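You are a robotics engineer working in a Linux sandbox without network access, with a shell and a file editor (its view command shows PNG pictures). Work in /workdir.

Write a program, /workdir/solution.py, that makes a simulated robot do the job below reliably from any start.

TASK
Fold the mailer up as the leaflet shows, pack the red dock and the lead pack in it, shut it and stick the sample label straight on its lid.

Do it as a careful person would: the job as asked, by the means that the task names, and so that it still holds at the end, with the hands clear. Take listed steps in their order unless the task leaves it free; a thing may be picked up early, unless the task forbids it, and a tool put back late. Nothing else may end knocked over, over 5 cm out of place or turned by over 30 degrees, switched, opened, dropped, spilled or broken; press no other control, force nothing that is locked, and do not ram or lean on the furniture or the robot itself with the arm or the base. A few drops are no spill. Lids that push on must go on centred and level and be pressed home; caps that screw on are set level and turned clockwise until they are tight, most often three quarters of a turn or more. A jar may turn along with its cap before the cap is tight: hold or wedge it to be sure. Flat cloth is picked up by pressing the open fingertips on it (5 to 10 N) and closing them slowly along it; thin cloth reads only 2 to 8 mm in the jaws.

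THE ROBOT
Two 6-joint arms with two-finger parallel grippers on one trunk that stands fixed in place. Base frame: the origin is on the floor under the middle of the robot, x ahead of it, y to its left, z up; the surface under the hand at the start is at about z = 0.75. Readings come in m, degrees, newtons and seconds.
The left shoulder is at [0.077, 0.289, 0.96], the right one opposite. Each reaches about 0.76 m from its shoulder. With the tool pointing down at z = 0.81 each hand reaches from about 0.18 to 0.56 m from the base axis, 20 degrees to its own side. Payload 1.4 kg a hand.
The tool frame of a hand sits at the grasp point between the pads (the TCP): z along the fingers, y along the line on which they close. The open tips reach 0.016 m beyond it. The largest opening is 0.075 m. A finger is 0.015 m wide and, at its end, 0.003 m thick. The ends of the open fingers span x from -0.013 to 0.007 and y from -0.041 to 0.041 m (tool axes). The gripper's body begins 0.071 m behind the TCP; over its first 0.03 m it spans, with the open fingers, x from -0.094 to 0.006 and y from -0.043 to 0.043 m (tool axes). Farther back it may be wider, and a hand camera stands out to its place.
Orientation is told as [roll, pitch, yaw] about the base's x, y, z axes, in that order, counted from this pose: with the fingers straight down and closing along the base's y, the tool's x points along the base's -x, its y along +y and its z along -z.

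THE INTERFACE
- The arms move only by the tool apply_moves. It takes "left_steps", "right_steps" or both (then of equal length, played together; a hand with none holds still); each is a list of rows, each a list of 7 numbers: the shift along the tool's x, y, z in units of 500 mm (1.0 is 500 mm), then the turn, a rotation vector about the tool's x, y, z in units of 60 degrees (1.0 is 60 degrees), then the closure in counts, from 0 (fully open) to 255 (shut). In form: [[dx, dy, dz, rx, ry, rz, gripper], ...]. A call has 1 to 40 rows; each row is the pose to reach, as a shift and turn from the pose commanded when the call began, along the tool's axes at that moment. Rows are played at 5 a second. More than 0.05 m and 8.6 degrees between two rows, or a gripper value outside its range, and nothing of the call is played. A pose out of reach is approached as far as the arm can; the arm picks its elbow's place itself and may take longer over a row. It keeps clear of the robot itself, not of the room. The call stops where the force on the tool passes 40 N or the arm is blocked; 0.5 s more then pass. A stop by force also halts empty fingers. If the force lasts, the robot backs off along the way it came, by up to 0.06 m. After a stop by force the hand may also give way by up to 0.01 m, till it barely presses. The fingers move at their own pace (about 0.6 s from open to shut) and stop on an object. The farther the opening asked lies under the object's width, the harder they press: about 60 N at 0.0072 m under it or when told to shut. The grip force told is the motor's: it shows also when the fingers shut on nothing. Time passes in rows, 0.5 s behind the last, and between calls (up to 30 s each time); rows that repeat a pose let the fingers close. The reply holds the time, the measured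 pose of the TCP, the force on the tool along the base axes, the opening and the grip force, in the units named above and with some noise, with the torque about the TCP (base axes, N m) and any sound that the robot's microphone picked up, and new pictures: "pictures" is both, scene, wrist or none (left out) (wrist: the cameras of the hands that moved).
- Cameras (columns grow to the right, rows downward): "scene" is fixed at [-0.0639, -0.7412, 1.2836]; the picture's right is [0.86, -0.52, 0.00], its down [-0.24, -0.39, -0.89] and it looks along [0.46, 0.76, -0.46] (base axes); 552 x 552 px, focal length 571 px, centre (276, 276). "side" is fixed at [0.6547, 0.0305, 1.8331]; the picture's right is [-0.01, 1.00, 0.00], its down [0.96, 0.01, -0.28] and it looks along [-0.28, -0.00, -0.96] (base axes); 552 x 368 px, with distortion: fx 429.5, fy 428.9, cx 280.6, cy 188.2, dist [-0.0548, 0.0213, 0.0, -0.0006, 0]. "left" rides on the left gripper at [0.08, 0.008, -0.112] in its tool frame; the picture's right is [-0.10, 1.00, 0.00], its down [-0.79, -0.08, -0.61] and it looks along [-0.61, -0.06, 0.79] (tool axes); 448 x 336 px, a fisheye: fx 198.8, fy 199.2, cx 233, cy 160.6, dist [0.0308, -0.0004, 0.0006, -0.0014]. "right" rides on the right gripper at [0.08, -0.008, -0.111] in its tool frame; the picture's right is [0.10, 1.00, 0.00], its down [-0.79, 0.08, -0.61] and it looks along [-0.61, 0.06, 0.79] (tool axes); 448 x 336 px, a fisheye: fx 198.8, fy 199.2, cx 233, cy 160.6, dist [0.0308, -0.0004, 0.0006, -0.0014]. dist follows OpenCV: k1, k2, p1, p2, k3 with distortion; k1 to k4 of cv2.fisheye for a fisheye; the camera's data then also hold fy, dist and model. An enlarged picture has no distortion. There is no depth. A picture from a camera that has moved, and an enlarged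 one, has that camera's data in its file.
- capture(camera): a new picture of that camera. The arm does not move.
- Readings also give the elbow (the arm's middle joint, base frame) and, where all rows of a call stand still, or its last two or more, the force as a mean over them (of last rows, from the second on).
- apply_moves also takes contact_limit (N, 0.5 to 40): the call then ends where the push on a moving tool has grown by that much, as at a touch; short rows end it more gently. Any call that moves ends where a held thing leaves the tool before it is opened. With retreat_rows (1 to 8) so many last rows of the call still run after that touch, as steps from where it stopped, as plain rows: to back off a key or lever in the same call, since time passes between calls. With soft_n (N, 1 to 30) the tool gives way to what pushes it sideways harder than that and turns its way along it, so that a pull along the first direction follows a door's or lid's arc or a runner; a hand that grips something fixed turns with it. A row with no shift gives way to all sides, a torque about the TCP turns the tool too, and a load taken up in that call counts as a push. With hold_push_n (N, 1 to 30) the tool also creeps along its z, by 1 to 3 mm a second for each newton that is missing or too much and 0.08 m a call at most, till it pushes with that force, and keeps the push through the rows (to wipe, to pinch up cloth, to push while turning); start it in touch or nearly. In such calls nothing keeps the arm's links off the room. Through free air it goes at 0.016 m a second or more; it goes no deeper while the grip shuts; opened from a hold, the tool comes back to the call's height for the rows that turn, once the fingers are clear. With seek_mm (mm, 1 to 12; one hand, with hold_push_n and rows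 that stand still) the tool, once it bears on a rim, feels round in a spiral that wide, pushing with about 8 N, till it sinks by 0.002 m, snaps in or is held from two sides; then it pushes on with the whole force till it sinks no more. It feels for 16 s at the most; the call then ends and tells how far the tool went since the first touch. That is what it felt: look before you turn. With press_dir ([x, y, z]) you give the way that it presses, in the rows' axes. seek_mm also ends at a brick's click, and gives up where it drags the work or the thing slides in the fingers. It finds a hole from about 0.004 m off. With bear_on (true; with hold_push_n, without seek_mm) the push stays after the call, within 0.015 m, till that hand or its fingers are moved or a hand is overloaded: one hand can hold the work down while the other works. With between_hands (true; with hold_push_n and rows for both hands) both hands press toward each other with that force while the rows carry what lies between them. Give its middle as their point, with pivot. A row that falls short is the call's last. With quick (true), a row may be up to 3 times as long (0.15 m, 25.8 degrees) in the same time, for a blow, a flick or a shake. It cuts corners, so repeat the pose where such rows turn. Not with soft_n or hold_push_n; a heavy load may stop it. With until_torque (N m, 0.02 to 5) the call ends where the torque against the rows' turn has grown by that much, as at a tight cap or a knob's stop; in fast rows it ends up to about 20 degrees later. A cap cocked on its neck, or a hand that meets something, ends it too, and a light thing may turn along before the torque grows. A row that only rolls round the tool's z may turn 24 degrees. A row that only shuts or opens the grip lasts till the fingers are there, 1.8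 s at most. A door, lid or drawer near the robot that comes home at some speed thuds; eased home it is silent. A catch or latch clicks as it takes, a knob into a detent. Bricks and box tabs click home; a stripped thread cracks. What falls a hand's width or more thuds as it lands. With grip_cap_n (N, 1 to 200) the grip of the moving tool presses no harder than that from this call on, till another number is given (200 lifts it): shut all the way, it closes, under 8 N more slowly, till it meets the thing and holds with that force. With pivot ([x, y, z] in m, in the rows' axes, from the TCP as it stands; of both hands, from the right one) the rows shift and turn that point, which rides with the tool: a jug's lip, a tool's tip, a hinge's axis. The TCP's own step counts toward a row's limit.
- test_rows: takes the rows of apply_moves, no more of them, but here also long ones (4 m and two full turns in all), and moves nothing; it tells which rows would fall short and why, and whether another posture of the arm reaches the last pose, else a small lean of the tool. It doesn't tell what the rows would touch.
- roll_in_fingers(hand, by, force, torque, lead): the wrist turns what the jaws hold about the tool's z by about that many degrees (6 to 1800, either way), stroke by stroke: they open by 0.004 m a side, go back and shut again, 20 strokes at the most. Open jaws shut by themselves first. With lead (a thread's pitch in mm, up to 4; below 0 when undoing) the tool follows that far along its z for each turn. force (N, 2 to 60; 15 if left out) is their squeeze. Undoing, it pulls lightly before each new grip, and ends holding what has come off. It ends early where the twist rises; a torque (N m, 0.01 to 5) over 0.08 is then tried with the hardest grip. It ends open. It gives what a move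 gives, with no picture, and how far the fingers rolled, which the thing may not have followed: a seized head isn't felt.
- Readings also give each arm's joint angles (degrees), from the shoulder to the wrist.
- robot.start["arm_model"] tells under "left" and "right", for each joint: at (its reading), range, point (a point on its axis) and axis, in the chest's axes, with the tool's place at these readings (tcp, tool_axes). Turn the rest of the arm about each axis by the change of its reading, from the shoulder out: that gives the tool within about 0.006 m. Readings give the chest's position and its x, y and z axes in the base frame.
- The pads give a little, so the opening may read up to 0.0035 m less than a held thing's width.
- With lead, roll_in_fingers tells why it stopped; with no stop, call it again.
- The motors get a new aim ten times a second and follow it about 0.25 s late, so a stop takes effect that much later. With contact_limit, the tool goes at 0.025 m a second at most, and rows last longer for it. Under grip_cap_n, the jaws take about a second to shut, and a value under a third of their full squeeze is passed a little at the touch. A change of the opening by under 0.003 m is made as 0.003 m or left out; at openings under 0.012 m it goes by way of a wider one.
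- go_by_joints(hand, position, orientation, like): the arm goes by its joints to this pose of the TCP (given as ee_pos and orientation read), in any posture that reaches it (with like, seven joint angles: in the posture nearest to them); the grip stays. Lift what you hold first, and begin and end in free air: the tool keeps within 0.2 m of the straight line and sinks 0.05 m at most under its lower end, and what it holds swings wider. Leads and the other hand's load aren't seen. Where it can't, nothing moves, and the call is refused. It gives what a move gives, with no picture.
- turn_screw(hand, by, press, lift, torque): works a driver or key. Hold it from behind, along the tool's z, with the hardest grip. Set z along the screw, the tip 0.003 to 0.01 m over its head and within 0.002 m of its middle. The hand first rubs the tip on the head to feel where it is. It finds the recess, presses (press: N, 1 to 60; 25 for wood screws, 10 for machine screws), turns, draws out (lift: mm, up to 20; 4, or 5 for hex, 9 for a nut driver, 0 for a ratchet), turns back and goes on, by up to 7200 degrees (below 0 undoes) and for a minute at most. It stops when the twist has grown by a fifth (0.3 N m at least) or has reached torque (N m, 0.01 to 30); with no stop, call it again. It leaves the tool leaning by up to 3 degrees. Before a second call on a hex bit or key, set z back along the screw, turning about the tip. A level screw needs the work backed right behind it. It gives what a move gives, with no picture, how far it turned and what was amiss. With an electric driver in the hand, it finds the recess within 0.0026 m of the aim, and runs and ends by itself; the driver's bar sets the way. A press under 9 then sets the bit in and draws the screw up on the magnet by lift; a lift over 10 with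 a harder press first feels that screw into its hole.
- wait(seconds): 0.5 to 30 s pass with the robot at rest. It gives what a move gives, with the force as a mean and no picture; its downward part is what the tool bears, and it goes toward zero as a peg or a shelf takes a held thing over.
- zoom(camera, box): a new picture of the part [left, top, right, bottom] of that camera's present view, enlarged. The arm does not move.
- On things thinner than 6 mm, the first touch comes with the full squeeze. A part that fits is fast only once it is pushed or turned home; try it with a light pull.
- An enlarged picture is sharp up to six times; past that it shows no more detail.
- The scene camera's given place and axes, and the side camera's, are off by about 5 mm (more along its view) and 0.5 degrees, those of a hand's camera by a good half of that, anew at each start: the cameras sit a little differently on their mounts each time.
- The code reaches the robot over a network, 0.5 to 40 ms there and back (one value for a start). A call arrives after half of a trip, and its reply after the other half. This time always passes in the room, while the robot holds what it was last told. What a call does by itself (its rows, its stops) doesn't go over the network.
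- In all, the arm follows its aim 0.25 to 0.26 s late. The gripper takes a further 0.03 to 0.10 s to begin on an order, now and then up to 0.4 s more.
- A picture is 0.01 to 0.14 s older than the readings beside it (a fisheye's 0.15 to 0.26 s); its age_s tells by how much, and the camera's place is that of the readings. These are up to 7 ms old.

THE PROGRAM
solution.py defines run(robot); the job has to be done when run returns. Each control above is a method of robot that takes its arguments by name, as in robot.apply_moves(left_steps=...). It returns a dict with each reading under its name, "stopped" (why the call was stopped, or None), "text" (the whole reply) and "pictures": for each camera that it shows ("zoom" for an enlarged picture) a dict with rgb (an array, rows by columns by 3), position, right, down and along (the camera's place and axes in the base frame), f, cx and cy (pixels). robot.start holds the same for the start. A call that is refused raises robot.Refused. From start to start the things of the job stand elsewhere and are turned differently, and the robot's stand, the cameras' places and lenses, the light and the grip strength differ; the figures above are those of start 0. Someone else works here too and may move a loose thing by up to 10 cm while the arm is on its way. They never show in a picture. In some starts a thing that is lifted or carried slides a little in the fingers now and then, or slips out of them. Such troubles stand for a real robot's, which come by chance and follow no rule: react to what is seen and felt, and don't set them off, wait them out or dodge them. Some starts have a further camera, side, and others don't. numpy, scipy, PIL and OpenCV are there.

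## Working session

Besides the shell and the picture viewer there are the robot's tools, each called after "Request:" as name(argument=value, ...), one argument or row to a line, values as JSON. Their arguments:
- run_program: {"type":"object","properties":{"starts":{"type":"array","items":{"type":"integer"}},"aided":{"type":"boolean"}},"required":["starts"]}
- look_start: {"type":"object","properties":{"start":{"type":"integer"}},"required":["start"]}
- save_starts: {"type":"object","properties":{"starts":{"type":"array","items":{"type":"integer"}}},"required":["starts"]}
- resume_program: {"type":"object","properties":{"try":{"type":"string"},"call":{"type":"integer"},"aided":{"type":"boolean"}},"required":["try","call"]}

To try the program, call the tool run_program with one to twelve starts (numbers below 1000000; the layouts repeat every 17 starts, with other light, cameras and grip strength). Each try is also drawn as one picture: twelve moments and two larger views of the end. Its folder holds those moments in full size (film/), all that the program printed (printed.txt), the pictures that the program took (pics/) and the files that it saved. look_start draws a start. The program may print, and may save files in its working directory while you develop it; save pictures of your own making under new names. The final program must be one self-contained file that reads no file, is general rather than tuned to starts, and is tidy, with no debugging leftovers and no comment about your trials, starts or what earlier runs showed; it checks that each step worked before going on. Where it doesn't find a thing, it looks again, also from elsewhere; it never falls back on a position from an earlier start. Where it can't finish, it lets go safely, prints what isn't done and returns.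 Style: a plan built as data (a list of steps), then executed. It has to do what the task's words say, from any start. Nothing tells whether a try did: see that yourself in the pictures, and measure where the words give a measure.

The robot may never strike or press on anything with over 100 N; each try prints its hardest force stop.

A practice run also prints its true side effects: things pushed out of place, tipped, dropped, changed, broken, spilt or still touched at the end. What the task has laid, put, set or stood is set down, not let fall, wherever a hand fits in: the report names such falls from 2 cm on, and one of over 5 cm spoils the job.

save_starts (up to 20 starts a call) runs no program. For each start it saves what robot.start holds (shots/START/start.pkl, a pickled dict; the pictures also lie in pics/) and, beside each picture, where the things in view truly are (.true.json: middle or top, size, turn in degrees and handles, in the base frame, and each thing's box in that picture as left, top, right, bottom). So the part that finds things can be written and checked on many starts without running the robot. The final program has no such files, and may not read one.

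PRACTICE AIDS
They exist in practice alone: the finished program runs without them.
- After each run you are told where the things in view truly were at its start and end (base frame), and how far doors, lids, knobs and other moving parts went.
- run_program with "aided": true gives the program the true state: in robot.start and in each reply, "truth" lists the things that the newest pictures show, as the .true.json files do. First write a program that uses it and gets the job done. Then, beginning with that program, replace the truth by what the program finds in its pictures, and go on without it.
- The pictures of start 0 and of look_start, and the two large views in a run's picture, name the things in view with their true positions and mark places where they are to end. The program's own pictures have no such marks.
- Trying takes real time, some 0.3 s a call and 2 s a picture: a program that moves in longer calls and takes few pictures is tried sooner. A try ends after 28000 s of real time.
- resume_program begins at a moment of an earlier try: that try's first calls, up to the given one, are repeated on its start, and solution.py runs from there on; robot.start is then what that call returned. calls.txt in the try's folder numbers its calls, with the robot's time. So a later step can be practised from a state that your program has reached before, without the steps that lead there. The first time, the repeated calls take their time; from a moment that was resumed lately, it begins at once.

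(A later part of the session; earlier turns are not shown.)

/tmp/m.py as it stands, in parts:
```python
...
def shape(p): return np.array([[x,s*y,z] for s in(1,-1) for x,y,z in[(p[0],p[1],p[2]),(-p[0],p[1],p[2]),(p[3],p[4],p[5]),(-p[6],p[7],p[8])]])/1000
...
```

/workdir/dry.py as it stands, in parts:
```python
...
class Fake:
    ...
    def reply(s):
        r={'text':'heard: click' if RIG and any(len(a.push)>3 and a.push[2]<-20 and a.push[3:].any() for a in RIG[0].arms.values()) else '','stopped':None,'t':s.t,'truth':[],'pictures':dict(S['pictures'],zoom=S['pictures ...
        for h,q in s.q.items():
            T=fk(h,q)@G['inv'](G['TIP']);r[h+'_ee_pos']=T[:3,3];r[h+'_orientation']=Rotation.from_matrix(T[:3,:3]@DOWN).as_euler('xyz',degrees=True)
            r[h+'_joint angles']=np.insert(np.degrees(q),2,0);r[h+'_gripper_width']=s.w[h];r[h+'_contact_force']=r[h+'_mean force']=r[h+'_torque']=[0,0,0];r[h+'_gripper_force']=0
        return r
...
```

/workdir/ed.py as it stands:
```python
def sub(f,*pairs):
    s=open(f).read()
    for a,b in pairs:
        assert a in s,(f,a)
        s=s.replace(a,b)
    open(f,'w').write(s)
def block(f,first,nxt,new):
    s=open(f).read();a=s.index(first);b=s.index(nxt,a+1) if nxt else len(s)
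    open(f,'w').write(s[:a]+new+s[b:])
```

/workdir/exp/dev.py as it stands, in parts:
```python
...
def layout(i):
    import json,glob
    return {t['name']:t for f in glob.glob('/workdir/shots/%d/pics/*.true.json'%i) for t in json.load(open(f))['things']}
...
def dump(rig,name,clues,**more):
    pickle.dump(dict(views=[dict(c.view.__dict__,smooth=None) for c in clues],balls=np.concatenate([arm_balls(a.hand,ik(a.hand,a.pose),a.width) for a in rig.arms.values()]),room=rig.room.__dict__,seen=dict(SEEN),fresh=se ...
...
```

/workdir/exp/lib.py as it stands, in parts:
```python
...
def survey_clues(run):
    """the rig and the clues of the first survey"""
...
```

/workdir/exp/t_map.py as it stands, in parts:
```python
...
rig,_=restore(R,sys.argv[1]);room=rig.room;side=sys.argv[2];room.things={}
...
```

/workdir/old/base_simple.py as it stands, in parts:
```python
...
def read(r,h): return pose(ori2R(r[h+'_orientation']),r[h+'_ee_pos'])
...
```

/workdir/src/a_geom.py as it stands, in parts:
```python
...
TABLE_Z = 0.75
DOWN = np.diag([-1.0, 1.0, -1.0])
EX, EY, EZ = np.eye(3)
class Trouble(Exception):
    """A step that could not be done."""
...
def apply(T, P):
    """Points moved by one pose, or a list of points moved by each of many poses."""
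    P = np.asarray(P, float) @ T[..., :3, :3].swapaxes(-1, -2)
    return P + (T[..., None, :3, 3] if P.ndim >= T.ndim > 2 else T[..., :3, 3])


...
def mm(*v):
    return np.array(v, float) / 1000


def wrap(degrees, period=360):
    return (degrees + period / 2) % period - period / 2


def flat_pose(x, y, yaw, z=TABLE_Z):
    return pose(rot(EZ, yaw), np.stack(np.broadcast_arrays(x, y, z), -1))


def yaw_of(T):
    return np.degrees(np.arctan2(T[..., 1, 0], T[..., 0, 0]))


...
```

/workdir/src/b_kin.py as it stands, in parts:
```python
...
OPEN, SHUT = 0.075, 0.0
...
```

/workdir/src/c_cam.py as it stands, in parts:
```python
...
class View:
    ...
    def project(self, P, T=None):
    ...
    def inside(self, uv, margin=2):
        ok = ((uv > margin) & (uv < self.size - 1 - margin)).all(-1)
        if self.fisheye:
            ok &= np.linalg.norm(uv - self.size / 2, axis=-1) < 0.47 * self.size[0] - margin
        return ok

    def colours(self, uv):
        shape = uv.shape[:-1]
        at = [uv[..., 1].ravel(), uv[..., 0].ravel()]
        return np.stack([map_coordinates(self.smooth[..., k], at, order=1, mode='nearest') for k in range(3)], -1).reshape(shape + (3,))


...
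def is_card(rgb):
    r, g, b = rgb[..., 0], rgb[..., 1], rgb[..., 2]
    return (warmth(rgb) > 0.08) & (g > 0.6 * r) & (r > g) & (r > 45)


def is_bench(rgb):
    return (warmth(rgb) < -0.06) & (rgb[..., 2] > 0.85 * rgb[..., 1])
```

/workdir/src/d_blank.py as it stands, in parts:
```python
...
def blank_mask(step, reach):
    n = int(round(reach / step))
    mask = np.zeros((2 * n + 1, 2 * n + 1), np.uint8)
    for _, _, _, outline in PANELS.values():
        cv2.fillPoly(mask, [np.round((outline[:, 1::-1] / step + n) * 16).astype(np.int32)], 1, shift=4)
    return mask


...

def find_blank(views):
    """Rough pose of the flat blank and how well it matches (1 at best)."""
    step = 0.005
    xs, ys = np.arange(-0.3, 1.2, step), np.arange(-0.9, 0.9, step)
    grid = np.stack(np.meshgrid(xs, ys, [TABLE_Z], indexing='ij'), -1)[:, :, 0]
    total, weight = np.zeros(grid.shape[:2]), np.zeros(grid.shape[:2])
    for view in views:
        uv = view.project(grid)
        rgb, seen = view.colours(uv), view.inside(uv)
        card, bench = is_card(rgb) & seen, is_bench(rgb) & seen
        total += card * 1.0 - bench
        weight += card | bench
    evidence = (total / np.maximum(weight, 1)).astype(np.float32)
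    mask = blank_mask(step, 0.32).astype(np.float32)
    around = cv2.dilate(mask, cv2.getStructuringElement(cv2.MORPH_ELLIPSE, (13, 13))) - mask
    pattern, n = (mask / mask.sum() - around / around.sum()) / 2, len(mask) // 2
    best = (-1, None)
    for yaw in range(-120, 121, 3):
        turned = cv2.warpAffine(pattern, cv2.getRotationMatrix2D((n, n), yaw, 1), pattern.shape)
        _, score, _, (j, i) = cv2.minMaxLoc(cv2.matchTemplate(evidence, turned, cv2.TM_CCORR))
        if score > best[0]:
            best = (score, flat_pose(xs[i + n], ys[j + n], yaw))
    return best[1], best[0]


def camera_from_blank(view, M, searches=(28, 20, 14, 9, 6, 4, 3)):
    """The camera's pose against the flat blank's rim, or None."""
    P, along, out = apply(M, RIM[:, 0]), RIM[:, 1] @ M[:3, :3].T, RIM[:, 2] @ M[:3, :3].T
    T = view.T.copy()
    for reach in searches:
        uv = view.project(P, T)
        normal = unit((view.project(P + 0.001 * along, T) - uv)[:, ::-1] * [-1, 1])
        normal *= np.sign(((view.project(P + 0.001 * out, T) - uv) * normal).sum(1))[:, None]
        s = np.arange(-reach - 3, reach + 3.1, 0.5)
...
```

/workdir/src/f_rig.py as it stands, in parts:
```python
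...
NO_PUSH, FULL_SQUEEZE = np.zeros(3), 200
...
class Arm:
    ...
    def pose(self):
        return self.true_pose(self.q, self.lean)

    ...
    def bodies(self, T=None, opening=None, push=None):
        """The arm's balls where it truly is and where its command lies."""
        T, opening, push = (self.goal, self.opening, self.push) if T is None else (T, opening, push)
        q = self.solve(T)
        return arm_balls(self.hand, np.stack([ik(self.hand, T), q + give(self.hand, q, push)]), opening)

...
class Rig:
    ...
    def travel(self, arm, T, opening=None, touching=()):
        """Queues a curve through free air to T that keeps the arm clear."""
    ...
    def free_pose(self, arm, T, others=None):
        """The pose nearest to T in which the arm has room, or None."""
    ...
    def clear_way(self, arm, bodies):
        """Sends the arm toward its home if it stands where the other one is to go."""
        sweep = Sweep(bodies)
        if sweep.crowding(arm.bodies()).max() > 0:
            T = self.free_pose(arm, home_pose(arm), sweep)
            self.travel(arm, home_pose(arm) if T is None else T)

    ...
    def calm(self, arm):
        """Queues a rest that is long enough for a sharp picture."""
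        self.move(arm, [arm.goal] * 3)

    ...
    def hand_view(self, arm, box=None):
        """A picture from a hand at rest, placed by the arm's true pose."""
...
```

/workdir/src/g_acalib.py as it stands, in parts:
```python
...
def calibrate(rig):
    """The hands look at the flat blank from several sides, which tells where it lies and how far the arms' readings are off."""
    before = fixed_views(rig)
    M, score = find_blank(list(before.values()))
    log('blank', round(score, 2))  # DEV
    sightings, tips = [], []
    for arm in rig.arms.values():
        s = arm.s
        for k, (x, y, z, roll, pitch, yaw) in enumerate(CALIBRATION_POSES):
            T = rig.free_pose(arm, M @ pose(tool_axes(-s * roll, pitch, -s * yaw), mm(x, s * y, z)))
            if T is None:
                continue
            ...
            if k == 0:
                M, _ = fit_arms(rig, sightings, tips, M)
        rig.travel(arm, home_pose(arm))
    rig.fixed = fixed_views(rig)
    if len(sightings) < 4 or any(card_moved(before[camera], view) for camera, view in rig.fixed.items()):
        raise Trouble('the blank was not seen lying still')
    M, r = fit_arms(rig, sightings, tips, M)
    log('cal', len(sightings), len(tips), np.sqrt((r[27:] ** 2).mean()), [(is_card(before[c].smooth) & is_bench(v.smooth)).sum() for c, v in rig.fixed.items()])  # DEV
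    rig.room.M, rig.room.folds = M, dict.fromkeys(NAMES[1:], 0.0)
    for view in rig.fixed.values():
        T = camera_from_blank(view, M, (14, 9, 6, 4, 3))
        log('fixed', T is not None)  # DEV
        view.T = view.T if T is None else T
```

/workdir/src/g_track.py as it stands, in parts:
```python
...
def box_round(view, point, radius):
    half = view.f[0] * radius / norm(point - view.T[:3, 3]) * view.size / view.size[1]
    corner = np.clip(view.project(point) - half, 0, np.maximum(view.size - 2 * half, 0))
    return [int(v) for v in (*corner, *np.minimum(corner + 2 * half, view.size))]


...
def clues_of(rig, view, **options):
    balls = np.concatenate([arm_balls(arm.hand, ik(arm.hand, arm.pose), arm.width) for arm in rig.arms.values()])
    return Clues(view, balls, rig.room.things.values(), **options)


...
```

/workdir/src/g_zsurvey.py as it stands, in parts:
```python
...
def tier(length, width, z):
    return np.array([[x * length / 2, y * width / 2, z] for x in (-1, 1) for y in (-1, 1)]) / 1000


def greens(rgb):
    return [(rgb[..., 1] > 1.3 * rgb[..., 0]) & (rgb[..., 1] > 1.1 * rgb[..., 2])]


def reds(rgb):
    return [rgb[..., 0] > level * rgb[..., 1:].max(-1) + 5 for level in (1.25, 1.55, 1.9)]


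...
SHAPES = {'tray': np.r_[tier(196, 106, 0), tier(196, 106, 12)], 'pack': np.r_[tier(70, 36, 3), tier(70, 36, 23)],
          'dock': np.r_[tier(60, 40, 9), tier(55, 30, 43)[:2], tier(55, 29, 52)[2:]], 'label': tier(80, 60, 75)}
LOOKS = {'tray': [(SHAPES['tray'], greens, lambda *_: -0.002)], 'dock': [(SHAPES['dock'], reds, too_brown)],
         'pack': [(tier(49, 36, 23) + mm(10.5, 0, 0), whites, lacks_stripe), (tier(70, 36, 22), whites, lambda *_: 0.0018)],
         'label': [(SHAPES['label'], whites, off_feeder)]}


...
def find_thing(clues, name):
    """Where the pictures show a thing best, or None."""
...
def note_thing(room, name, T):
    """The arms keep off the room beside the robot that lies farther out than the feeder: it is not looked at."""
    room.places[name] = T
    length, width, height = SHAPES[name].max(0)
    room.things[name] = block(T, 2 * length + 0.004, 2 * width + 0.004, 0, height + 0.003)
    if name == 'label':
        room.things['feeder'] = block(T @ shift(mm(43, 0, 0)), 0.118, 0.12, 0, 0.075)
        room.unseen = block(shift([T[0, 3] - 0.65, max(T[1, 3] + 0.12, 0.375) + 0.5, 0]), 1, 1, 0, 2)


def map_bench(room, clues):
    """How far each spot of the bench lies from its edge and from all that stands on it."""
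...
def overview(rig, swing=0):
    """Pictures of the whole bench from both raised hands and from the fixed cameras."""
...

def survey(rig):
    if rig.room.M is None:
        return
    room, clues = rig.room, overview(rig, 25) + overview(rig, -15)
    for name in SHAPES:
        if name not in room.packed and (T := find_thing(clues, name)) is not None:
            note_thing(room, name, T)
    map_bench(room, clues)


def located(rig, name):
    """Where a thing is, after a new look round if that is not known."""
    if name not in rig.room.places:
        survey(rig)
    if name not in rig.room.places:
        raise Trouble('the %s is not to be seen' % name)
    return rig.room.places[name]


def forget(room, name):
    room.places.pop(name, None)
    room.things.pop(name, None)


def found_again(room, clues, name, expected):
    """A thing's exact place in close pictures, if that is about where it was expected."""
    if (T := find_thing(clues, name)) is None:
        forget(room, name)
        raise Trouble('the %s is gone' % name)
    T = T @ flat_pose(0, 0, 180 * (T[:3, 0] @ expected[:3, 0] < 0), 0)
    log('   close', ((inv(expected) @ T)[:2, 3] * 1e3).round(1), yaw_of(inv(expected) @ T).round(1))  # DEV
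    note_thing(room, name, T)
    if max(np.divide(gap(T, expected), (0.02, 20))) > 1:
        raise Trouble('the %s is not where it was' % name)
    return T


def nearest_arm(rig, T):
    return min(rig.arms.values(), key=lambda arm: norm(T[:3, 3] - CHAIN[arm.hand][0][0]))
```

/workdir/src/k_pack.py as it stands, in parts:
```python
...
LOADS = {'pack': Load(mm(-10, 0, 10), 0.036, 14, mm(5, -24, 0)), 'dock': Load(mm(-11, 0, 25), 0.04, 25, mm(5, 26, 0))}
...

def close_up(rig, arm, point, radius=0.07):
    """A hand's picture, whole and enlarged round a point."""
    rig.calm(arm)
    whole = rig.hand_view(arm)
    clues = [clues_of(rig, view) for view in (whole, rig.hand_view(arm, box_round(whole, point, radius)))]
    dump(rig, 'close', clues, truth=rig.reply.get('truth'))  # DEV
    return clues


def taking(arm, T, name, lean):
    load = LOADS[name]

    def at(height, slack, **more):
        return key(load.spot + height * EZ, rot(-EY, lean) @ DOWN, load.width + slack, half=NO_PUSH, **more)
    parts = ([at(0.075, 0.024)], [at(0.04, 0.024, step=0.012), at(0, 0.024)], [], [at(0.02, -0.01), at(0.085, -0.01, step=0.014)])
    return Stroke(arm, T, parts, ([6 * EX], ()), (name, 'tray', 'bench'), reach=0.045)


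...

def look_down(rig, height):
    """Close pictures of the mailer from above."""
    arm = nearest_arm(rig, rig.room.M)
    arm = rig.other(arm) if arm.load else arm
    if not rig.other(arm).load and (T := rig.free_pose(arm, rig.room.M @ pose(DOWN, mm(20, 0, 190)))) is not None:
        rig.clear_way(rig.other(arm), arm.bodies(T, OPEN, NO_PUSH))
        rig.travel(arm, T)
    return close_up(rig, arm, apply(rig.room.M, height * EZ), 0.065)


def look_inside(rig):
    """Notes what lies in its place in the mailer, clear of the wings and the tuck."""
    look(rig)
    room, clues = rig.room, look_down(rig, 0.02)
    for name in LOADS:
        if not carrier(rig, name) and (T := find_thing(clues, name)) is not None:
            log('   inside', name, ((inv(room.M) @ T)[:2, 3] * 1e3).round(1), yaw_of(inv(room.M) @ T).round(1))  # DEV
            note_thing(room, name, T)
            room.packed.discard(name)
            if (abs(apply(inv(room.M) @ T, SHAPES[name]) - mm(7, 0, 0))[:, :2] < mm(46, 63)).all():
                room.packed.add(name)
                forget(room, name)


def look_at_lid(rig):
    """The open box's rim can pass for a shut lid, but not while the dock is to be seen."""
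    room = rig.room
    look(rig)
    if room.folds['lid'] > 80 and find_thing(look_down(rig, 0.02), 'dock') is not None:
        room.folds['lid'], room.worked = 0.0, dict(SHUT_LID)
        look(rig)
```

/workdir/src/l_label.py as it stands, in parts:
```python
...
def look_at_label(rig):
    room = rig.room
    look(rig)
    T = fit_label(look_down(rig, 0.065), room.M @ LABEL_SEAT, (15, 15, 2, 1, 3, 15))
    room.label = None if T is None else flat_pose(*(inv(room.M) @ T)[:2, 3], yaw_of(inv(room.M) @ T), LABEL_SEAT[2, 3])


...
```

```bash
cd /workdir && cat exp/dev.py exp/k1.py exp/lib.py dry.py; ls runs | tail -15; ls runs/081_start56 | head -30
```

```text
import pickle, os
np.set_printoptions(precision=3, suppress=True, linewidth=170)
def save(name,img): cv2.imwrite(name+'.png',np.ascontiguousarray(img[...,::-1]))
def fzoom(rig,cn,p,rad,name=None):
    V=rig.fixed[cn]
    u,v=V.project(p);k=V.f[0]*rad/np.linalg.norm(p-V.T[:3,3]);a=V.size[0]/V.size[1]
    r=rig.call('zoom',camera=cn,box=[int(max(0,u-k*a)),int(max(0,v-k)),int(min(V.size[0],u+k*a)),int(min(V.size[1],v+k))])
    if name: save(name,r['pictures']['zoom']['rgb'])
    return r
SHORT={'front wall':'front','back wall':'back','lid':'lid','tuck flap':'tuck'}
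for _s in SIDE:
    SHORT.update({_s+' front ear':'front ear '+_s,_s+' back ear':'back ear '+_s,_s+' lid wing':'wing '+_s,_s+' outer wall':'outer '+_s,_s+' wall top':'top '+_s,_s+' inner wall':'inner '+_s})
def tfolds(r):
    return {SHORT.get(t['name'][7:],t['name']):t['now'] for t in r.get('truth',[]) if 'now' in t and t['name'].startswith('mailer')}
def tM(r):
    for t in r.get('truth',[]):
        if t['name']=='mailer': return t['centre'],t['yaw']+90,t['tilt']
def abbr(k): return ''.join(w[0] for w in k.split()).upper() if ' ' in k else k
def tstr(r): return ' '.join('%s=%.0f'%(abbr(k),v) for k,v in sorted(tfolds(r).items()) if abs(v)>0.7)+' M=%s'%(tM(r),)
SEEN={};LASTM=[None];FRESH=[{}]
class Counted:
    def __init__(s,robot,n=0): s.robot=robot;s.n=n;s.last='';s.start=robot.start;s.Refused=robot.Refused
    def __getattr__(s,k):
        f=getattr(s.robot,k)
        def g(**kw):
            s.n+=1;s.last=k;r=f(**kw);SEEN.update(tfolds(r));FRESH[0]={**({} if k=='apply_moves' else FRESH[0]),**tfolds(r)};LASTM[0]=true_M(r) if true_M(r) is not None else LASTM[0]
            return r
        return g
def state_of(rig,extra={}):
    rest={k:v for k,v in rig.__dict__.items() if k not in('robot','reply','arms','left','right','room','fixed')}
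    fixed={k:{n:x for n,x in v.__dict__.items() if n not in('rgb','smooth')} for k,v in getattr(rig,'fixed',{}).items()}
    return pickle.dumps((rig.robot.n,{h:a.__dict__ for h,a in rig.arms.items()},fixed,extra,rig.room.__dict__,rest))
AUTO={};_call=Rig.call
def _logged(rig,name,**kw):
    r=_call(rig,name,**kw)
    if 'left_ee_pos' in r: AUTO[rig.robot.n]=state_of(rig)
    return r
Rig.call=_logged
def checkpoint(rig,name,**extra):
    rig.flush()
    if rig.robot.last not in('apply_moves','wait'): rig.wait(0.5)
    open('ck_%s.pkl'%name,'wb').write(state_of(rig,extra))
    log('CK',name,'call',rig.robot.n)
def load_state(path):
    if '@' in path: d,n=path.split('@');return pickle.loads(pickle.load(open('/workdir/runs/%s/auto.pkl'%d,'rb'))[int(n)])
    return pickle.load(open('/workdir/runs/'+path,'rb'))
def restore(robot,path):
    if ',' in path: path=min(path.split(','),key=lambda p:sum(norm(a['told'][:3,3]-robot.start[h+'_ee_pos']) for h,a in load_state(p)[1].items()))
    n,arms,fixed,extra,room,rest=load_state(path)
    rig=Rig(Counted(robot,n));rig.room.__dict__.update(room);rig.__dict__.update(rest)
    rig.room.packed=set(rig.room.packed)
    for h in arms: rig.arms[h].__dict__.update(arms[h])
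    rig.fixed={}
    for k,d in fixed.items(): v=View.__new__(View);v.__dict__=d;rig.fixed[k]=v
    return rig,extra
def true_M(r):
    T={t['name']:t for t in r.get('truth',[])}
    if 'mailer' not in T: return None
    c=T['mailer']['centre'];yaws=[T['mailer']['yaw']+90]
    for n,o in(('front wall',90),('back wall',-90),('left outer wall',0),('right outer wall',180)):
        if 'mailer '+n in T: a=T['mailer '+n]['axis'];yaws.append(yaws[0]+wrap(np.degrees(np.arctan2(a[1],a[0]))-o-yaws[0]))
    return flat_pose(c[0],c[1],np.mean(yaws))
def true_look(rig,expect={}):
    """aided stand-in for the cameras"""
    rig.flush();r=rig.reply if SEEN else rig.call('capture',camera='scene')
    if not r.get('truth'): rig.room.folds.update(expect);return
    f=SEEN;M=LASTM[0]
    rig.room.folds.update({**{k:0 for k in PANELS if k!="floor"},**rig.room.folds,**f})
    if M is not None:
        if not hasattr(rig,'tfix'): rig.tfix=inv(M)@rig.room.M;rig.tworld=rig.room.M@inv(M)
        rig.room.M=rig.tworld@M
    log('== @%d t%.0f'%(rig.robot.n,rig.reply['t']),' '.join('%s=%.0f'%(abbr(k),v) for k,v in sorted(rig.room.folds.items()) if abs(v)>1.5),'M',(rig.room.M[:2,3]*1e3).round(),round(float(yaw_of(rig.room.M)),1))
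def hand_pose(p,fingers,camera):
    z=unit(fingers);x=unit(np.asarray(camera,float)-z*(z@np.asarray(camera,float)))
    return pose(np.array([x,np.cross(z,x),z]).T,mm(*p))
def at(T,p): return pose(T[:3,:3],mm(*p))
def rel(M,a): return ((inv(M)@a.pose)[:3,3]*1e3).round(1)
WATCH=[]
def layout(i):
    import json,glob
    return {t['name']:t for f in glob.glob('/workdir/shots/%d/pics/*.true.json'%i) for t in json.load(open(f))['things']}
def true_things(rig):
    if "feeder" in rig.room.things: return
    """dev: obstacles of a start from the saved truth"""
    L=[layout(i) for i in range(17)]
    T=min(L,key=lambda T:norm(rig.room.M[:2,3]-T['mailer']['centre'][:2])+0.002*abs(yaw_of(rig.room.M)-T['mailer']['yaw']-90) if 'mailer' in T else 9)
    for n,m in(('red dock','dock'),('lead pack','pack'),('sample tray','tray'),('sample label','label')):
        if n in T: t=T[n];rig.room.things[m]=block(getattr(rig,'tworld',np.eye(4))@flat_pose(*t['centre'][:2],t['yaw']),*t['size'][:2],0,t['foot_top_z'][1]-TABLE_Z)
    t=T['sample label'];y=wrap(t['yaw']+90-yaw_of(rig.room.M),180)+yaw_of(rig.room.M)
    rig.room.things['feeder']=block(getattr(rig,'tworld',np.eye(4))@flat_pose(*t['centre'][:2],y)@shift(mm(40,0,0)),0.115,0.105,0,0.075)
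def home(rig):
    for a in rig.arms.values():
        if gap(a.goal,home_pose(a))[0]>0.01: rig.travel(a,home_pose(a))
def ang(rig,*names): f=SEEN;return '/'.join('%.0f'%f.get(n,-99) for n in names)
def why(st,room,others=None):
    """dev: tightness per key and kind"""
    arm=st.arm;log('why',arm.hand,st.x.round(1))
    for n,(k,T,push) in enumerate(zip(st.keys,st.poses(st.x[None]),st.pushes)):
        q=ik(arm.hand,T);b=arm_balls(arm.hand,q,k['opening']);led=q-arm.offset+give(arm.hand,q,push)
        tc=st.touching if st.meets<=n<len(st.keys)-1 else ();c=room.crowding(b,k['folds'],tc,st.reach)[0];w=''
        if c>0.4:
            bb=np.repeat(b,len(RADII),0);bb[~np.eye(len(RADII),dtype=bool)]=[0.4,0,2];cc=room.crowding(bb,k['folds'],tc,st.reach);j=cc.argmax();w='ball%d@%s'%(j,(apply(inv(room.M),b[0,j])*1e3).round())
        s=max(strain(q-arm.offset)[0],strain(led)[0]);o=others.crowding(b)[0] if others else 0
        if max(c,s,o)>0.4: log('  key',n,'room %.1f %s strain %.1f %s other %.1f'%(c,w,s,np.degrees(q[0]).round() if s>0.4 else '',o))
def log(*a):
    with open('log.txt','a') as f: print(*a,file=f)
def _one_thread():
    import ctypes
    cv2.setNumThreads(1)
        for f in('scipy_openblas_set_num_threads64_','scipy_openblas_set_num_threads','openblas_set_num_threads64_','openblas_set_num_threads'):
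            if hasattr(ctypes.CDLL(l),f): getattr(ctypes.CDLL(l),f)(1)
_one_thread()
def run(robot):
    import traceback
    try: main(robot)
    except Exception: log(''.join(l for l in traceback.format_exc().splitlines(True) if not l.strip().startswith(('~','^')))[-500:])
    pickle.dump(AUTO,open('auto.pkl','wb'))
STEP=['']
def dump(rig,name,clues,**more):
    pickle.dump(dict(views=[dict(c.view.__dict__,smooth=None) for c in clues],balls=np.concatenate([arm_balls(a.hand,ik(a.hand,a.pose),a.width) for a in rig.arms.values()]),room=rig.room.__dict__,seen=dict(SEEN),fresh=set(FRESH[0]),trueM=LASTM[0],step=STEP[0],**more),open('%s_%03d.pkl'%(name,rig.robot.n),'wb'))
def report(rig,sure=0,n=0):
    rig.wait(0.5);F=rig.room.folds;assert rig.reply['t']<TMAX[0]
    log('== @%d t%.0f q%.2f/%d'%(rig.robot.n,rig.reply['t'],sure,n),' '.join('%s=%.0f'%(abbr(k),v)+('(%.0f%s)'%(SEEN[k],'' if k in FRESH[0] else '?') if abs(SEEN.get(k,v)-v)>2.5 else '') for k,v in sorted(F.items()) if abs(v)>1.5 or abs(SEEN.get(k,0))>2.5),'M',*(rig.room.M[:2,3]*1e3).round().astype(int),round(float(yaw_of(rig.room.M))))
FILM=[];FILMED=[''];TMAX=[1e9]
def snap(rig,name=None):
    for cam in FILM*any(w in STEP[0] for w in FILMED):
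        if cam in rig.fixed: fzoom(rig,cam,apply(rig.room.M,mm(40,0,70)),0.16,'f%03d_%s'%(rig.robot.n,cam))
        elif cam in SIDE: save('f%03d_%s'%(rig.robot.n,cam),rig.call('capture',camera=cam)['pictures'][cam]['rgb'])
def main(robot):
    rig=restore(robot,RESUME)[0] if RESUME else Rig(Counted(robot))
    WATCH[:]=['front','back'];TMAX[0]=1500
    execute(rig,PLAN)
import glob,pickle,json,os,time,sys
for _f in sorted(glob.glob('/workdir/src/[a-x]_*.py')): exec(compile(open(_f).read(),_f,'exec'))
exec(open('/workdir/exp/dev.py').read())
def shot(i):
    s=pickle.load(open(f'/workdir/shots/{i}/start.pkl','rb'));T={}
    for f in glob.glob(f'/workdir/shots/{i}/pics/*.true.json'):
        for t in json.load(open(f))['things']: T[t['name']]=t
    return s,T
def load_dump(f):
    d=pickle.load(open(f,'rb'));views=[]
    for v in d['views']:
        V=View.__new__(View);V.__dict__=dict(v);V.smooth=cv2.GaussianBlur(V.rgb.astype(np.float32),(0,0),0.6);views.append(V)
    room=Room();room.__dict__.update(d['room']);return d,views,room
def overlay(V,M,folds,col=(0,255,0),k=2,im=None):
    im=cv2.resize(V.rgb,None,fx=k,fy=k,interpolation=cv2.INTER_CUBIC) if im is None else im
    for n,T in panel_poses(M,folds).items():
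        o=PANELS[n][3];P=resample(np.r_[o,o[:1]],[6]*len(o));uv=(V.project(apply(T,P))+.5)*k-.5
        cv2.polylines(im,[np.int32(np.clip(uv,-3000,3000)*8)],True,col,1,cv2.LINE_AA,3)
    return im
def tile(ims,cols,name='a',h=None):
    h=h or ims[0].shape[0];ims=[cv2.resize(i,(i.shape[1]*h//i.shape[0],h),interpolation=cv2.INTER_AREA) for i in ims]
    rows=[np.hstack(ims[k:k+cols]) for k in range(0,len(ims),cols)];w=max(r.shape[1] for r in rows)
    save('/workdir/v/'+name,np.vstack([np.pad(r,((0,0),(0,w-r.shape[1]),(0,0))) for r in rows]))
def pic(f):
    d=json.load(open(f[:-4]+'.json'));d['rgb']=cv2.imread(f)[...,::-1];return View(d)
def cal_clues(run,side=False):
    A=pickle.load(open('/workdir/runs/%s/auto.pkl'%run,'rb'));last=min(n for n in A if pickle.loads(A[n])[4]['M'] is not None)
    class R: start=shot(3)[0];Refused=Exception
    end,_=restore(R,'%s@%d'%(run,last));out=[]
    for f in sorted(glob.glob('/workdir/runs/%s/pics/*.png'%run)):
        n,cam=os.path.basename(f)[:-4].split('_');n=int(n)
        if 0<n<last and cam!='zoom' and (side or cam!='side'):
            rig,_=restore(R,'%s@%d'%(run,max(k for k in A if k<=n)));V=pic(f)
            for h,a in rig.arms.items(): a.offset,a.mount=end.arms[h].offset,end.arms[h].mount
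            if cam in SIDE: a=rig.arms[cam];V.T=a.pose@a.mount@inv(a.told)@V.told
            else: V.T=end.fixed[cam].T
            out.append(clues_of(rig,V))
    return end,out

def pictures(run):
    """(call, camera, file) of each picture that the program took"""
    calls=[int(l.split()[0]) for l in open('/workdir/runs/%s/calls.txt'%run) if l.split()[-1] in('capture','zoom')]
    files=sorted((f for f in glob.glob('/workdir/runs/%s/pics/*.png'%run) if not os.path.basename(f).startswith('000_')),key=lambda f:int(os.path.basename(f).split('_')[0]))
    return [(n,os.path.basename(f)[:-4].split('_')[1],f) for n,f in zip(calls[-len(files):],files)]
def survey_clues(run):
    """the rig and the clues of the first survey"""
    A=pickle.load(open('/workdir/runs/%s/auto.pkl'%run,'rb'));last=min(n for n in A if pickle.loads(A[n])[4]['M'] is not None)
    end=min(n for n in A if pickle.loads(A[n])[4]['bench'] is not None);out=[]
    class R: start=shot(3)[0];Refused=Exception
    for n,cam,f in pictures(run):
        if last<=n<end:
            rig,_=restore(R,'%s@%d'%(run,max(k for k in A if k<=n)));V=pic(f)
            if cam in SIDE: a=rig.arms[cam];V.T=a.pose@a.mount@inv(a.told)@V.told
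            else: V.T=rig.fixed[cam].T
            out.append(clues_of(rig,V));out[-1].cam=cam
    return rig,out
"""dry.py RUN/ck.pkl : runs solution.py on an ideal fake robot (reach check only)"""
import sys,pickle,io,contextlib,traceback,os
import numpy as np
G={'__name__':'sol'};exec(compile(open('/workdir/solution.py').read(),'solution.py','exec'),G)
globals().update({k:G[k] for k in('fk','ik','pose','rv','Rotation','DOWN','FRICTION','BACKLASH')})
n,arms,fixed,extra,*_=G['load_state'](sys.argv[1])
S=pickle.load(open('/workdir/shots/9/start.pkl','rb'))
class Fake:
    class Refused(Exception): pass
    def __init__(s):
        s.q={h:a['q'].copy() for h,a in arms.items()};s.t=0;s.w={h:a['width'] for h,a in arms.items()};s.start=s.reply()
    def reply(s):
        r={'text':'heard: click' if RIG and any(len(a.push)>3 and a.push[2]<-20 and a.push[3:].any() for a in RIG[0].arms.values()) else '','stopped':None,'t':s.t,'truth':[],'pictures':dict(S['pictures'],zoom=S['pictures']['scene'])}
        for h,q in s.q.items():
            T=fk(h,q)@G['inv'](G['TIP']);r[h+'_ee_pos']=T[:3,3];r[h+'_orientation']=Rotation.from_matrix(T[:3,:3]@DOWN).as_euler('xyz',degrees=True)
            r[h+'_joint angles']=np.insert(np.degrees(q),2,0);r[h+'_gripper_width']=s.w[h];r[h+'_contact_force']=r[h+'_mean force']=r[h+'_torque']=[0,0,0];r[h+'_gripper_force']=0
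        return r
    def apply_moves(s,**k):
        for h in s.q:
            if h+'_steps' in k:
                rows=np.array(k[h+'_steps']);assert len(rows)<=40
                Ds=[np.eye(4)]+[pose(rv(np.radians(60*r[3:6])),0.5*r[:3]) for r in rows]
                for A,B in zip(Ds,Ds[1:]):
                    d,a=G['gap'](A,B)
                    if d>0.05 or a>8.6: print('ROW TOO LONG',h,d,a)
                s.w[h]=0.075*(1-rows[-1,6]/255);n=len(rows)
                s.q[h]=RIG[0].arms[h].aim.copy()
        s.t+=0.5+0.2*n
        return s.reply()
    def __getattr__(s,k): return lambda **kw:s.reply()
RIG=[];_i=G['Rig'].__init__
def init(self,*a): _i(self,*a);RIG[:]=[self]
G['Rig'].__init__=init;G['hand_error']=lambda *a:np.eye(4)
def _look(rig): G['watch'](rig);rig.room.worked={};rig.room.folds['lid']+=45*(rig.room.folds['lid']==45);G['report'](rig)
G['PLAN'][:]=[s._replace(check=_look) if s.check is G['look'] else s for s in G['PLAN']];G['look']=_look;G['survey']=lambda rig:0
G['close_up']=lambda rig,*a:[]
G['fit_label']=lambda c,T,s:T
G['find_thing']=lambda c,name:RIG[0].room.places.get(name)
G['check_load']=lambda *a:0;G['PLAN'][:]=[s._replace(check=_look) if s.check is G['look_at_lid'] else s for s in G['PLAN']]
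os.makedirs('/tmp/dry',exist_ok=True);os.chdir('/tmp/dry')
f=Fake();out=io.StringIO()
try:
    with contextlib.redirect_stdout(out): G['run'](f)
    print('dry ok, t=%.0f'%f.t, out.getvalue()[-int(sys.argv[2]):] if len(sys.argv)>2 else '')
except Exception: print(out.getvalue()[-300:]);print(''.join(traceback.format_exc().splitlines(True)[3:])[-700:])
for l in out.getvalue().splitlines():
    if 'TOO LONG' in l or 'CLASH' in l: print(l)
078_start42
079_start42
080_start36
081_start46
081_start47
081_start48
081_start49
081_start50
081_start51
081_start52
081_start53
081_start54
081_start55
081_start56
081_start57
auto.pkl
calls.txt
film
film.png
log.txt
look_061.pkl
look_079.pkl
look_096.pkl
look_107.pkl
look_124.pkl
look_136.pkl
look_155.pkl
look_177.pkl
look_196.pkl
look_216.pkl
look_235.pkl
look_252.pkl
look_269.pkl
look_279.pkl
look_289.pkl
look_301.pkl
look_343.pkl
look_359.pkl
look_377.pkl
look_394.pkl
look_412.pkl
look_429.pkl
look_446.pkl
look_463.pkl
look_481.pkl
```

```bash
cd /workdir && cat > /tmp/e1.py <<'EOF'
from ed import *
block('src/d_blank.py','def find_blank(views):','def camera_from_blank','''def find_flat(views, mask, height, its_colour, other_colour):
    """Rough pose of a flat thing of that shape (5 mm a cell), and how well it matches (1 at best)."""
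    xs, ys = np.arange(-0.3, 1.2, 0.005), np.arange(-0.9, 0.9, 0.005)
    grid = np.stack(np.meshgrid(xs, ys, [TABLE_Z + height], indexing='ij'), -1)[:, :, 0]
    total, weight = np.zeros(grid.shape[:2]), np.zeros(grid.shape[:2])
    for view in views:
        uv = view.project(grid)
        rgb, seen = view.colours(uv), view.inside(uv)
        its, other = its_colour(rgb) & seen, other_colour(rgb) & seen
        total += its * 1.0 - other
        weight += its | other
    evidence, mask = np.float32(total / np.maximum(weight, 1)), np.float32(mask)
    around = cv2.dilate(mask, cv2.getStructuringElement(cv2.MORPH_ELLIPSE, (13, 13))) - mask
    pattern, n = (mask / mask.sum() - around / around.sum()) / 2, len(mask) // 2
    best = (None, -1)
    for yaw in range(-120, 121, 3):
        template = cv2.warpAffine(pattern, cv2.getRotationMatrix2D((n, n), yaw, 1), pattern.shape)
        _, score, _, (j, i) = cv2.minMaxLoc(cv2.matchTemplate(evidence, template, cv2.TM_CCORR))
        if score > best[1]:
            best = flat_pose(xs[i + n], ys[j + n], yaw), score
    return best


''')
sub('src/g_acalib.py',("M, score = find_blank(list(before.values()))","M, score = find_flat(before.values(), blank_mask(0.005, 0.32), 0, is_card, is_bench)"),
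("""    rig.room.M, rig.room.folds = M,""","""    if r[27:].std() > 2:
        raise Trouble('the pictures of the blank do not agree')
    rig.room.M, rig.room.folds = M,"""))
sub('src/c_cam.py',("""(rgb[..., 2] > 0.85 * rgb[..., 1])
""","""(rgb[..., 2] > 0.85 * rgb[..., 1])


def is_green(rgb):
    return (rgb[..., 1] > 1.3 * rgb[..., 0]) & (rgb[..., 1] > 1.1 * rgb[..., 2])
"""))
EOF
PYTHONPATH=. python3 /tmp/e1.py
grep -h '^cal' runs/081*/log.txt runs/074*/log.txt | cut -c1-40 | tr '\n' ';'
cat > exp/t_tray.py <<'EOF'
exec(open('/workdir/exp/lib.py').read())
for run in sorted(os.listdir('/workdir/runs')):
    if run.startswith(('081','074')):
        try: rig,clues=survey_clues(run)
        except Exception as e: print(run,'skip');continue
        L=int(run.split('start')[1])%17;t=layout(L)['sample tray'];t0=time.time()
        T,score=find_flat([c.view for c in clues if c.cam!='side'],np.pad(np.ones((39,21)),((10,10),(19,19))),0.008,is_green,lambda rgb:is_card(rgb)|is_bench(rgb))
        print(run,L,round(score,2),((T[:2,3]-t['centre'][:2])*1e3).round(),round(wrap(yaw_of(T)-t['yaw']-90*(t['size'][1]>t['size'][0]),180)),np.round(t['centre'][:2],2),'%.1fs'%(time.time()-t0))
EOF
python3 exp/t_tray.py
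```

```text
cal 8 1 0.5543642172121399 [np.int64(0),;cal 12 2 0.664434662614921 [np.int64(0),;cal 12 2 0.6455406298992119 [np.int64(0);cal 12 2 4.013684642919107 [np.int64(0),;cal 7 2 4.377827030907955 [np.int64(0), ;cal 12 2 0.7602137958725314 [np.int64(0);cal 12 2 0.8249818969548149 [np.int64(0);cal 12 2 0.674839552821579 [np.int64(0),;cal 12 2 0.6352191178869744 [np.int64(0);cal 12 2 0.6826628169096708 [np.int64(0);cal 12 2 0.5461417273831415 [np.int64(0);cal 12 2 0.7620057858110812 [np.int64(0);cal 12 2 0.7963184024549886 [np.int64(0);cal 12 2 0.8505714936408589 [np.int64(0);cal 12 2 0.6421935174185247 [np.int64(0);cal 12 2 0.6121280214313775 [np.int64(0);cal 12 2 0.6439436551472716 [np.int64(0);cal 12 2 0.6261296108572311 [np.int64(0);cal 12 2 0.6570751663048263 [np.int64(0);cal 12 2 0.5553952723604391 [np.int64(0);cal 12 2 0.7105898754685386 [np.int64(0);cal 12 2 0.5561647714153435 [np.int64(0);cal 12 2 0.6595175300504025 [np.int64(0);cal 12 2 0.5881488190416587 [np.int64(0);074_start34 0 0.58 [ 9. 15.] 4 [ 0.29 -0.28] 0.4s
074_start35 1 0.57 [ -5. -12.] 0 [ 0.39 -0.32] 0.3s
074_start36 2 0.6 [1. 1.] -1 [ 0.34 -0.44] 0.3sTraceback (most recent call last):
  File "/workdir/exp/t_tray.py", line 6, in <module>
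    L=int(run.split('start')[1])%17;t=layout(L)['sample tray'];t0=time.time()
                                      ~~~~~~~~~^^^^^^^^^^^^^^^
KeyError: 'sample tray'
```

```bash
cd /workdir && python3 - <<'EOF'
s=open('exp/t_tray.py').read()
s=s.replace("t=layout(L)['sample tray']","t=layout(L).get('sample tray',dict(centre=[0,0],yaw=0,size=[1,0]))")
open('exp/t_tray.py','w').write(s)
EOF
python3 exp/t_tray.py
```

```text
074_start34 0 0.58 [ 9. 15.] 4 [ 0.29 -0.28] 0.3s
074_start35 1 0.57 [ -5. -12.] 0 [ 0.39 -0.32] 0.3s
074_start36 2 0.6 [1. 1.] -1 [ 0.34 -0.44] 0.3s
074_start37 3 0.64 [ 460. -285.] 72 [0 0] 0.3s
074_start38 4 0.62 [-12. -14.] -3 [ 0.39 -0.28] 0.3s
074_start39 5 0.57 [ 545. -125.] 84 [0 0] 0.3s
074_start40 6 0.59 [-9.  9.] 0 [ 0.38 -0.23] 0.3s
074_start41 7 0.6 [-3.  3.] -2 [ 0.48 -0.22] 0.3s
074_start42 8 0.6 [ 295. -435.] -27 [0 0] 0.4s
074_start43 9 0.57 [ 5. -2.] 1 [ 0.38 -0.29] 0.3s
074_start44 10 0.61 [ 455. -190.] -66 [0 0] 0.3s
074_start45 11 0.56 [-4. -8.] 0 [ 0.33 -0.36] 0.3s
081_start46 12 0.54 [ 520. -190.] -15 [0 0] 0.4s
081_start47 13 0.52 [ -4. -13.] 0 [ 0.4  -0.28] 0.3s
081_start48 14 0.63 [ 500. -285.] 63 [0 0] 0.3s
081_start49 15 0.51 [ 530. -280.] 21 [0 0] 0.3s
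081_start50 16 0.53 [625. 240.] -39 [0 0] 0.3s
081_start51 0 0.6 [ 9. 15.] 1 [ 0.29 -0.28] 0.3s
081_start52 1 0.63 [ -5. -12.] 0 [ 0.39 -0.32] 0.4s
081_start53 2 0.56 [1. 1.] -1 [ 0.34 -0.44] 0.3s
081_start54 3 0.6 [ 465. -280.] 72 [0 0] 0.3s
081_start55 4 0.56 [-12. -19.] -3 [ 0.39 -0.28] 0.3s
081_start56 5 0.61 [ 545. -130.] 84 [0 0] 0.4s
081_start57 6 0.67 [-9.  9.] 3 [ 0.38 -0.23] 0.3s
```

```bash
cd /workdir && cat > /tmp/e2.py <<'EOF'
from ed import *
f='src/g_zsurvey.py'
block(f,'def greens(rgb):','def reds','')
sub(f,("""LOOKS = {'tray': [(SHAPES['tray'], greens, lambda *_: -0.002)], 'dock': [(SHAPES['dock'], reds, too_brown)],
         'pack': [(tier(49, 36, 23) + mm(10.5, 0, 0), whites, lacks_stripe), (tier(70, 36, 22), whites, lambda *_: 0.0018)],
         'label': [(SHAPES['label'], whites, off_feeder)]}
""","""LOOKS = {'dock': [(SHAPES['dock'], reds, too_brown)], 'label': [(SHAPES['label'], whites, off_feeder)],
         'pack': [(tier(49, 36, 23) + mm(10.5, 0, 0), whites, lacks_stripe), (tier(70, 36, 22), whites, lambda *_: 0.0018)]}
TRAY_MASK = np.pad(np.ones((39, 21)), ((10, 10), (19, 19)))
"""),
("2 * width + 0.004, 0, height + 0.003)","2 * width + 0.004, -0.05, height + 0.003)"),
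("0.118, 0.12, 0, 0.075)","0.118, 0.12, -0.05, 0.075)"))
block(f,'def survey(rig):','def forget','''def survey(rig):
    if rig.room.M is None:
        return
    room, clues = rig.room, overview(rig, 25) + overview(rig, -15)
    tray, score = find_flat([c.view for c in clues], TRAY_MASK, 0.008, is_green, lambda rgb: is_card(rgb) | is_bench(rgb))
    if score > 0.35:
        note_thing(room, 'tray', tray)
    for name in LOOKS:
        if name not in room.packed and (T := find_thing(clues, name)) is not None:
            note_thing(room, name, T)
    map_bench(room, clues)


def close_up(rig, arm, point, radius=0.07):
    """A hand's picture, whole and enlarged round a point."""
    rig.calm(arm)
    whole = rig.hand_view(arm)
    clues = [clues_of(rig, view) for view in (whole, rig.hand_view(arm, box_round(whole, point, radius)))]
    dump(rig, 'close', clues, truth=rig.reply.get('truth'))  # DEV
    return clues


def look_down(rig, T, height, radius=0.065):
    """Close pictures from above of what stands at T and is so high."""
    arm = nearest_arm(rig, T)
    arm = rig.other(arm) if arm.load else arm
    if not rig.other(arm).load and (above := rig.free_pose(arm, T @ pose(DOWN, mm(20, 0, 190)))) is not None:
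        with contextlib.suppress(Trouble):
            rig.clear_way(rig.other(arm), arm.bodies(above, OPEN, NO_PUSH))
            rig.travel(arm, above)
    return close_up(rig, arm, apply(T, height * EZ), radius)


def located(rig, name):
    """Where a thing is. If that is not known, the hands look round anew, then closely at the tray and all over the bench."""
    room = rig.room
    if name not in room.places:
        survey(rig)
    spots = [room.places['tray'][:2, 3]] if name in LOADS and 'tray' in room.places else []
    for x, y in spots + [(x, y) for y in (-0.42, -0.25, -0.08, 0.08, 0.25, 0.42) for x in (0.32, 0.48)]:
        if name not in room.places and (T := find_thing(look_down(rig, flat_pose(x, y, 0), 0.02, 0.11), name)) is not None:
            note_thing(room, name, T)
    if name not in room.places:
        raise Trouble('the %s is not to be seen' % name)
    return room.places[name]


''')
f='src/k_pack.py'
block(f,'def close_up','def taking','')
block(f,'def look_down','def look_inside','')
sub(f,("look_down(rig, 0.02)\n","look_down(rig, rig.room.M, 0.02)\n"),("look_down(rig, 0.02), 'dock')","look_down(rig, room.M, 0.02), 'dock')"))
sub('src/l_label.py',("look_down(rig, 0.065)","look_down(rig, room.M, 0.065)"))
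EOF
PYTHONPATH=. python3 /tmp/e2.py; cat exp/t_map.py; ls exp
```

```text
exec(open('/workdir/exp/lib.py').read())
log=lambda *a:None
class R: start=shot(3)[0];Refused=Exception
rig,_=restore(R,sys.argv[1]);room=rig.room;side=sys.argv[2];room.things={}
for a in rig.arms.values(): a.offset*=0
for yaw in (-20,-10,0,10,20,30):
    print('yaw',yaw,end=': ')
    for x in (.37,.40,.43,.46,.49):
        row=[]
        for y in (-.12,-.06,0,.06,.12,.18):
            room.M=flat_pose(x,y,yaw);row.append(min(9,int(10*rolling(rig.arms[side],room,side).choose(room).tight)))
        print(int(x*1e3),''.join(map(str,row)),end='  ')
    print()
c0.py
calib0.py
calib1.py
calib2.py
calib3.py
dev.py
e1.py
e10.py
e11.py
e2.py
e3.py
e4.py
e5.py
e6.py
e7.py
e8.py
e9.py
f1.py
f2.py
f3.py
f4.py
f5.py
f6.py
f7.py
f8.py
f9.py
feas.py
feas2.py
feas3.py
feas4.py
feas5.py
id1.py
id2.py
id3.py
k0.py
k1.py
k2.py
k3.py
k4.py
kin0.py
lib.py
m1.py
m2.py
maps.py
p0.py
p1.py
p2.py
p3.py
p4.py
p5.py
q1.py
q2.py
q3.py
q4.py
rect.py
t_balls.py
t_blank.py
t_cal.py
t_dock.py
t_find.py
t_fric.py
t_map.py
t_near.py
t_self.py
t_track.py
t_tray.py
```

```bash
cd /workdir && for s in 56 57; do grep -n 'place\|^##\|^==' runs/081_start$s/log.txt | grep -B2 -A1 ' place ' | cut -c1-170 | head -24; done
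```

```text
44:== @97 t161 q0.59/1 front=85 M 412 146 13
45:## lift a wing
46:   place 5.9 12.1 0.03 [0.393 0.074] 11
47:   place 4.6 12.1 1.76 [0.367 0.079] 9
52:== @108 t182 q0.57/1 front=78 M 380 91 11
--
61:== @125 t220 q0.58/1 front=86 M 380 92 11
62:## lift a wing
63:   place 2.9 5.3 0.28 [0.382 0.066] 5
64:   place 3.5 5.3 0.21 [0.378 0.066] 7
69:== @137 t241 q0.56/1 front=85 M 388 81 7
70:## lift a wing
71:   place 4.9 3.4 0.02 [0.391 0.067] 10
72:   place 3.2 3.4 0.02 [0.379 0.07 ] 6
83:== @156 t266 q0.59/1 front=85 WR=50 M 388 81 7
--
164:== @290 t517 q0.75/1 back=77 BEL=86 BER=88 front=87 FEL=91 FER=88 IL=15 lid=-51 WR=50 M 390 80 6
165:## roll in the left wall
167:   place 1.0 3.3 1.57 [ 0.415 -0.004] 0
172:== @302 t544 q0.74/1 back=77 BEL=87 BER=88 front=87 FEL=91 FER=88 IL=15 lid=-51 WR=50 M 410 18 1
41:== @92 t148 q0.65/1 front=90 FEL=-12 FER=-12 M 347 46 33
42:## lift a wing
43:   place 8.5 21.2 4.02 [0.376 0.116] 5
44:   place 11.3 21.2 2.43 [0.326 0.097] 6
49:== @102 t169 q0.64/1 front=90 FEL=-12 FER=-12 M 373 118 5
50:## lift a wing
51:   place 6.1 6.2 0.02 [0.359 0.109] 3
52:   place 20.1 6.2 0.03 [0.336 0.08 ] 7
63:== @120 t196 q0.67/1 front=89 FEL=-13 FER=-13 WL=10 M 373 119 5
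--
169:== @285 t493 q0.79/1 back=80(87?) BEL=96 BER=90 front=91 FEL=89 FER=91 IL=19(13) lid=-64 TL=1(5) WL=31 M 373 119 5
170:## roll in the left wall
172:   place 8.3 6.1 2.32 [0.446 0.027] 14
177:== @295 t516 q0.79/1 back=79 BEL=96 BER=90 front=90 FEL=89 FER=91 IL=18(13) lid=-64 TL=1(5) WL=31 M 442 34 13
```

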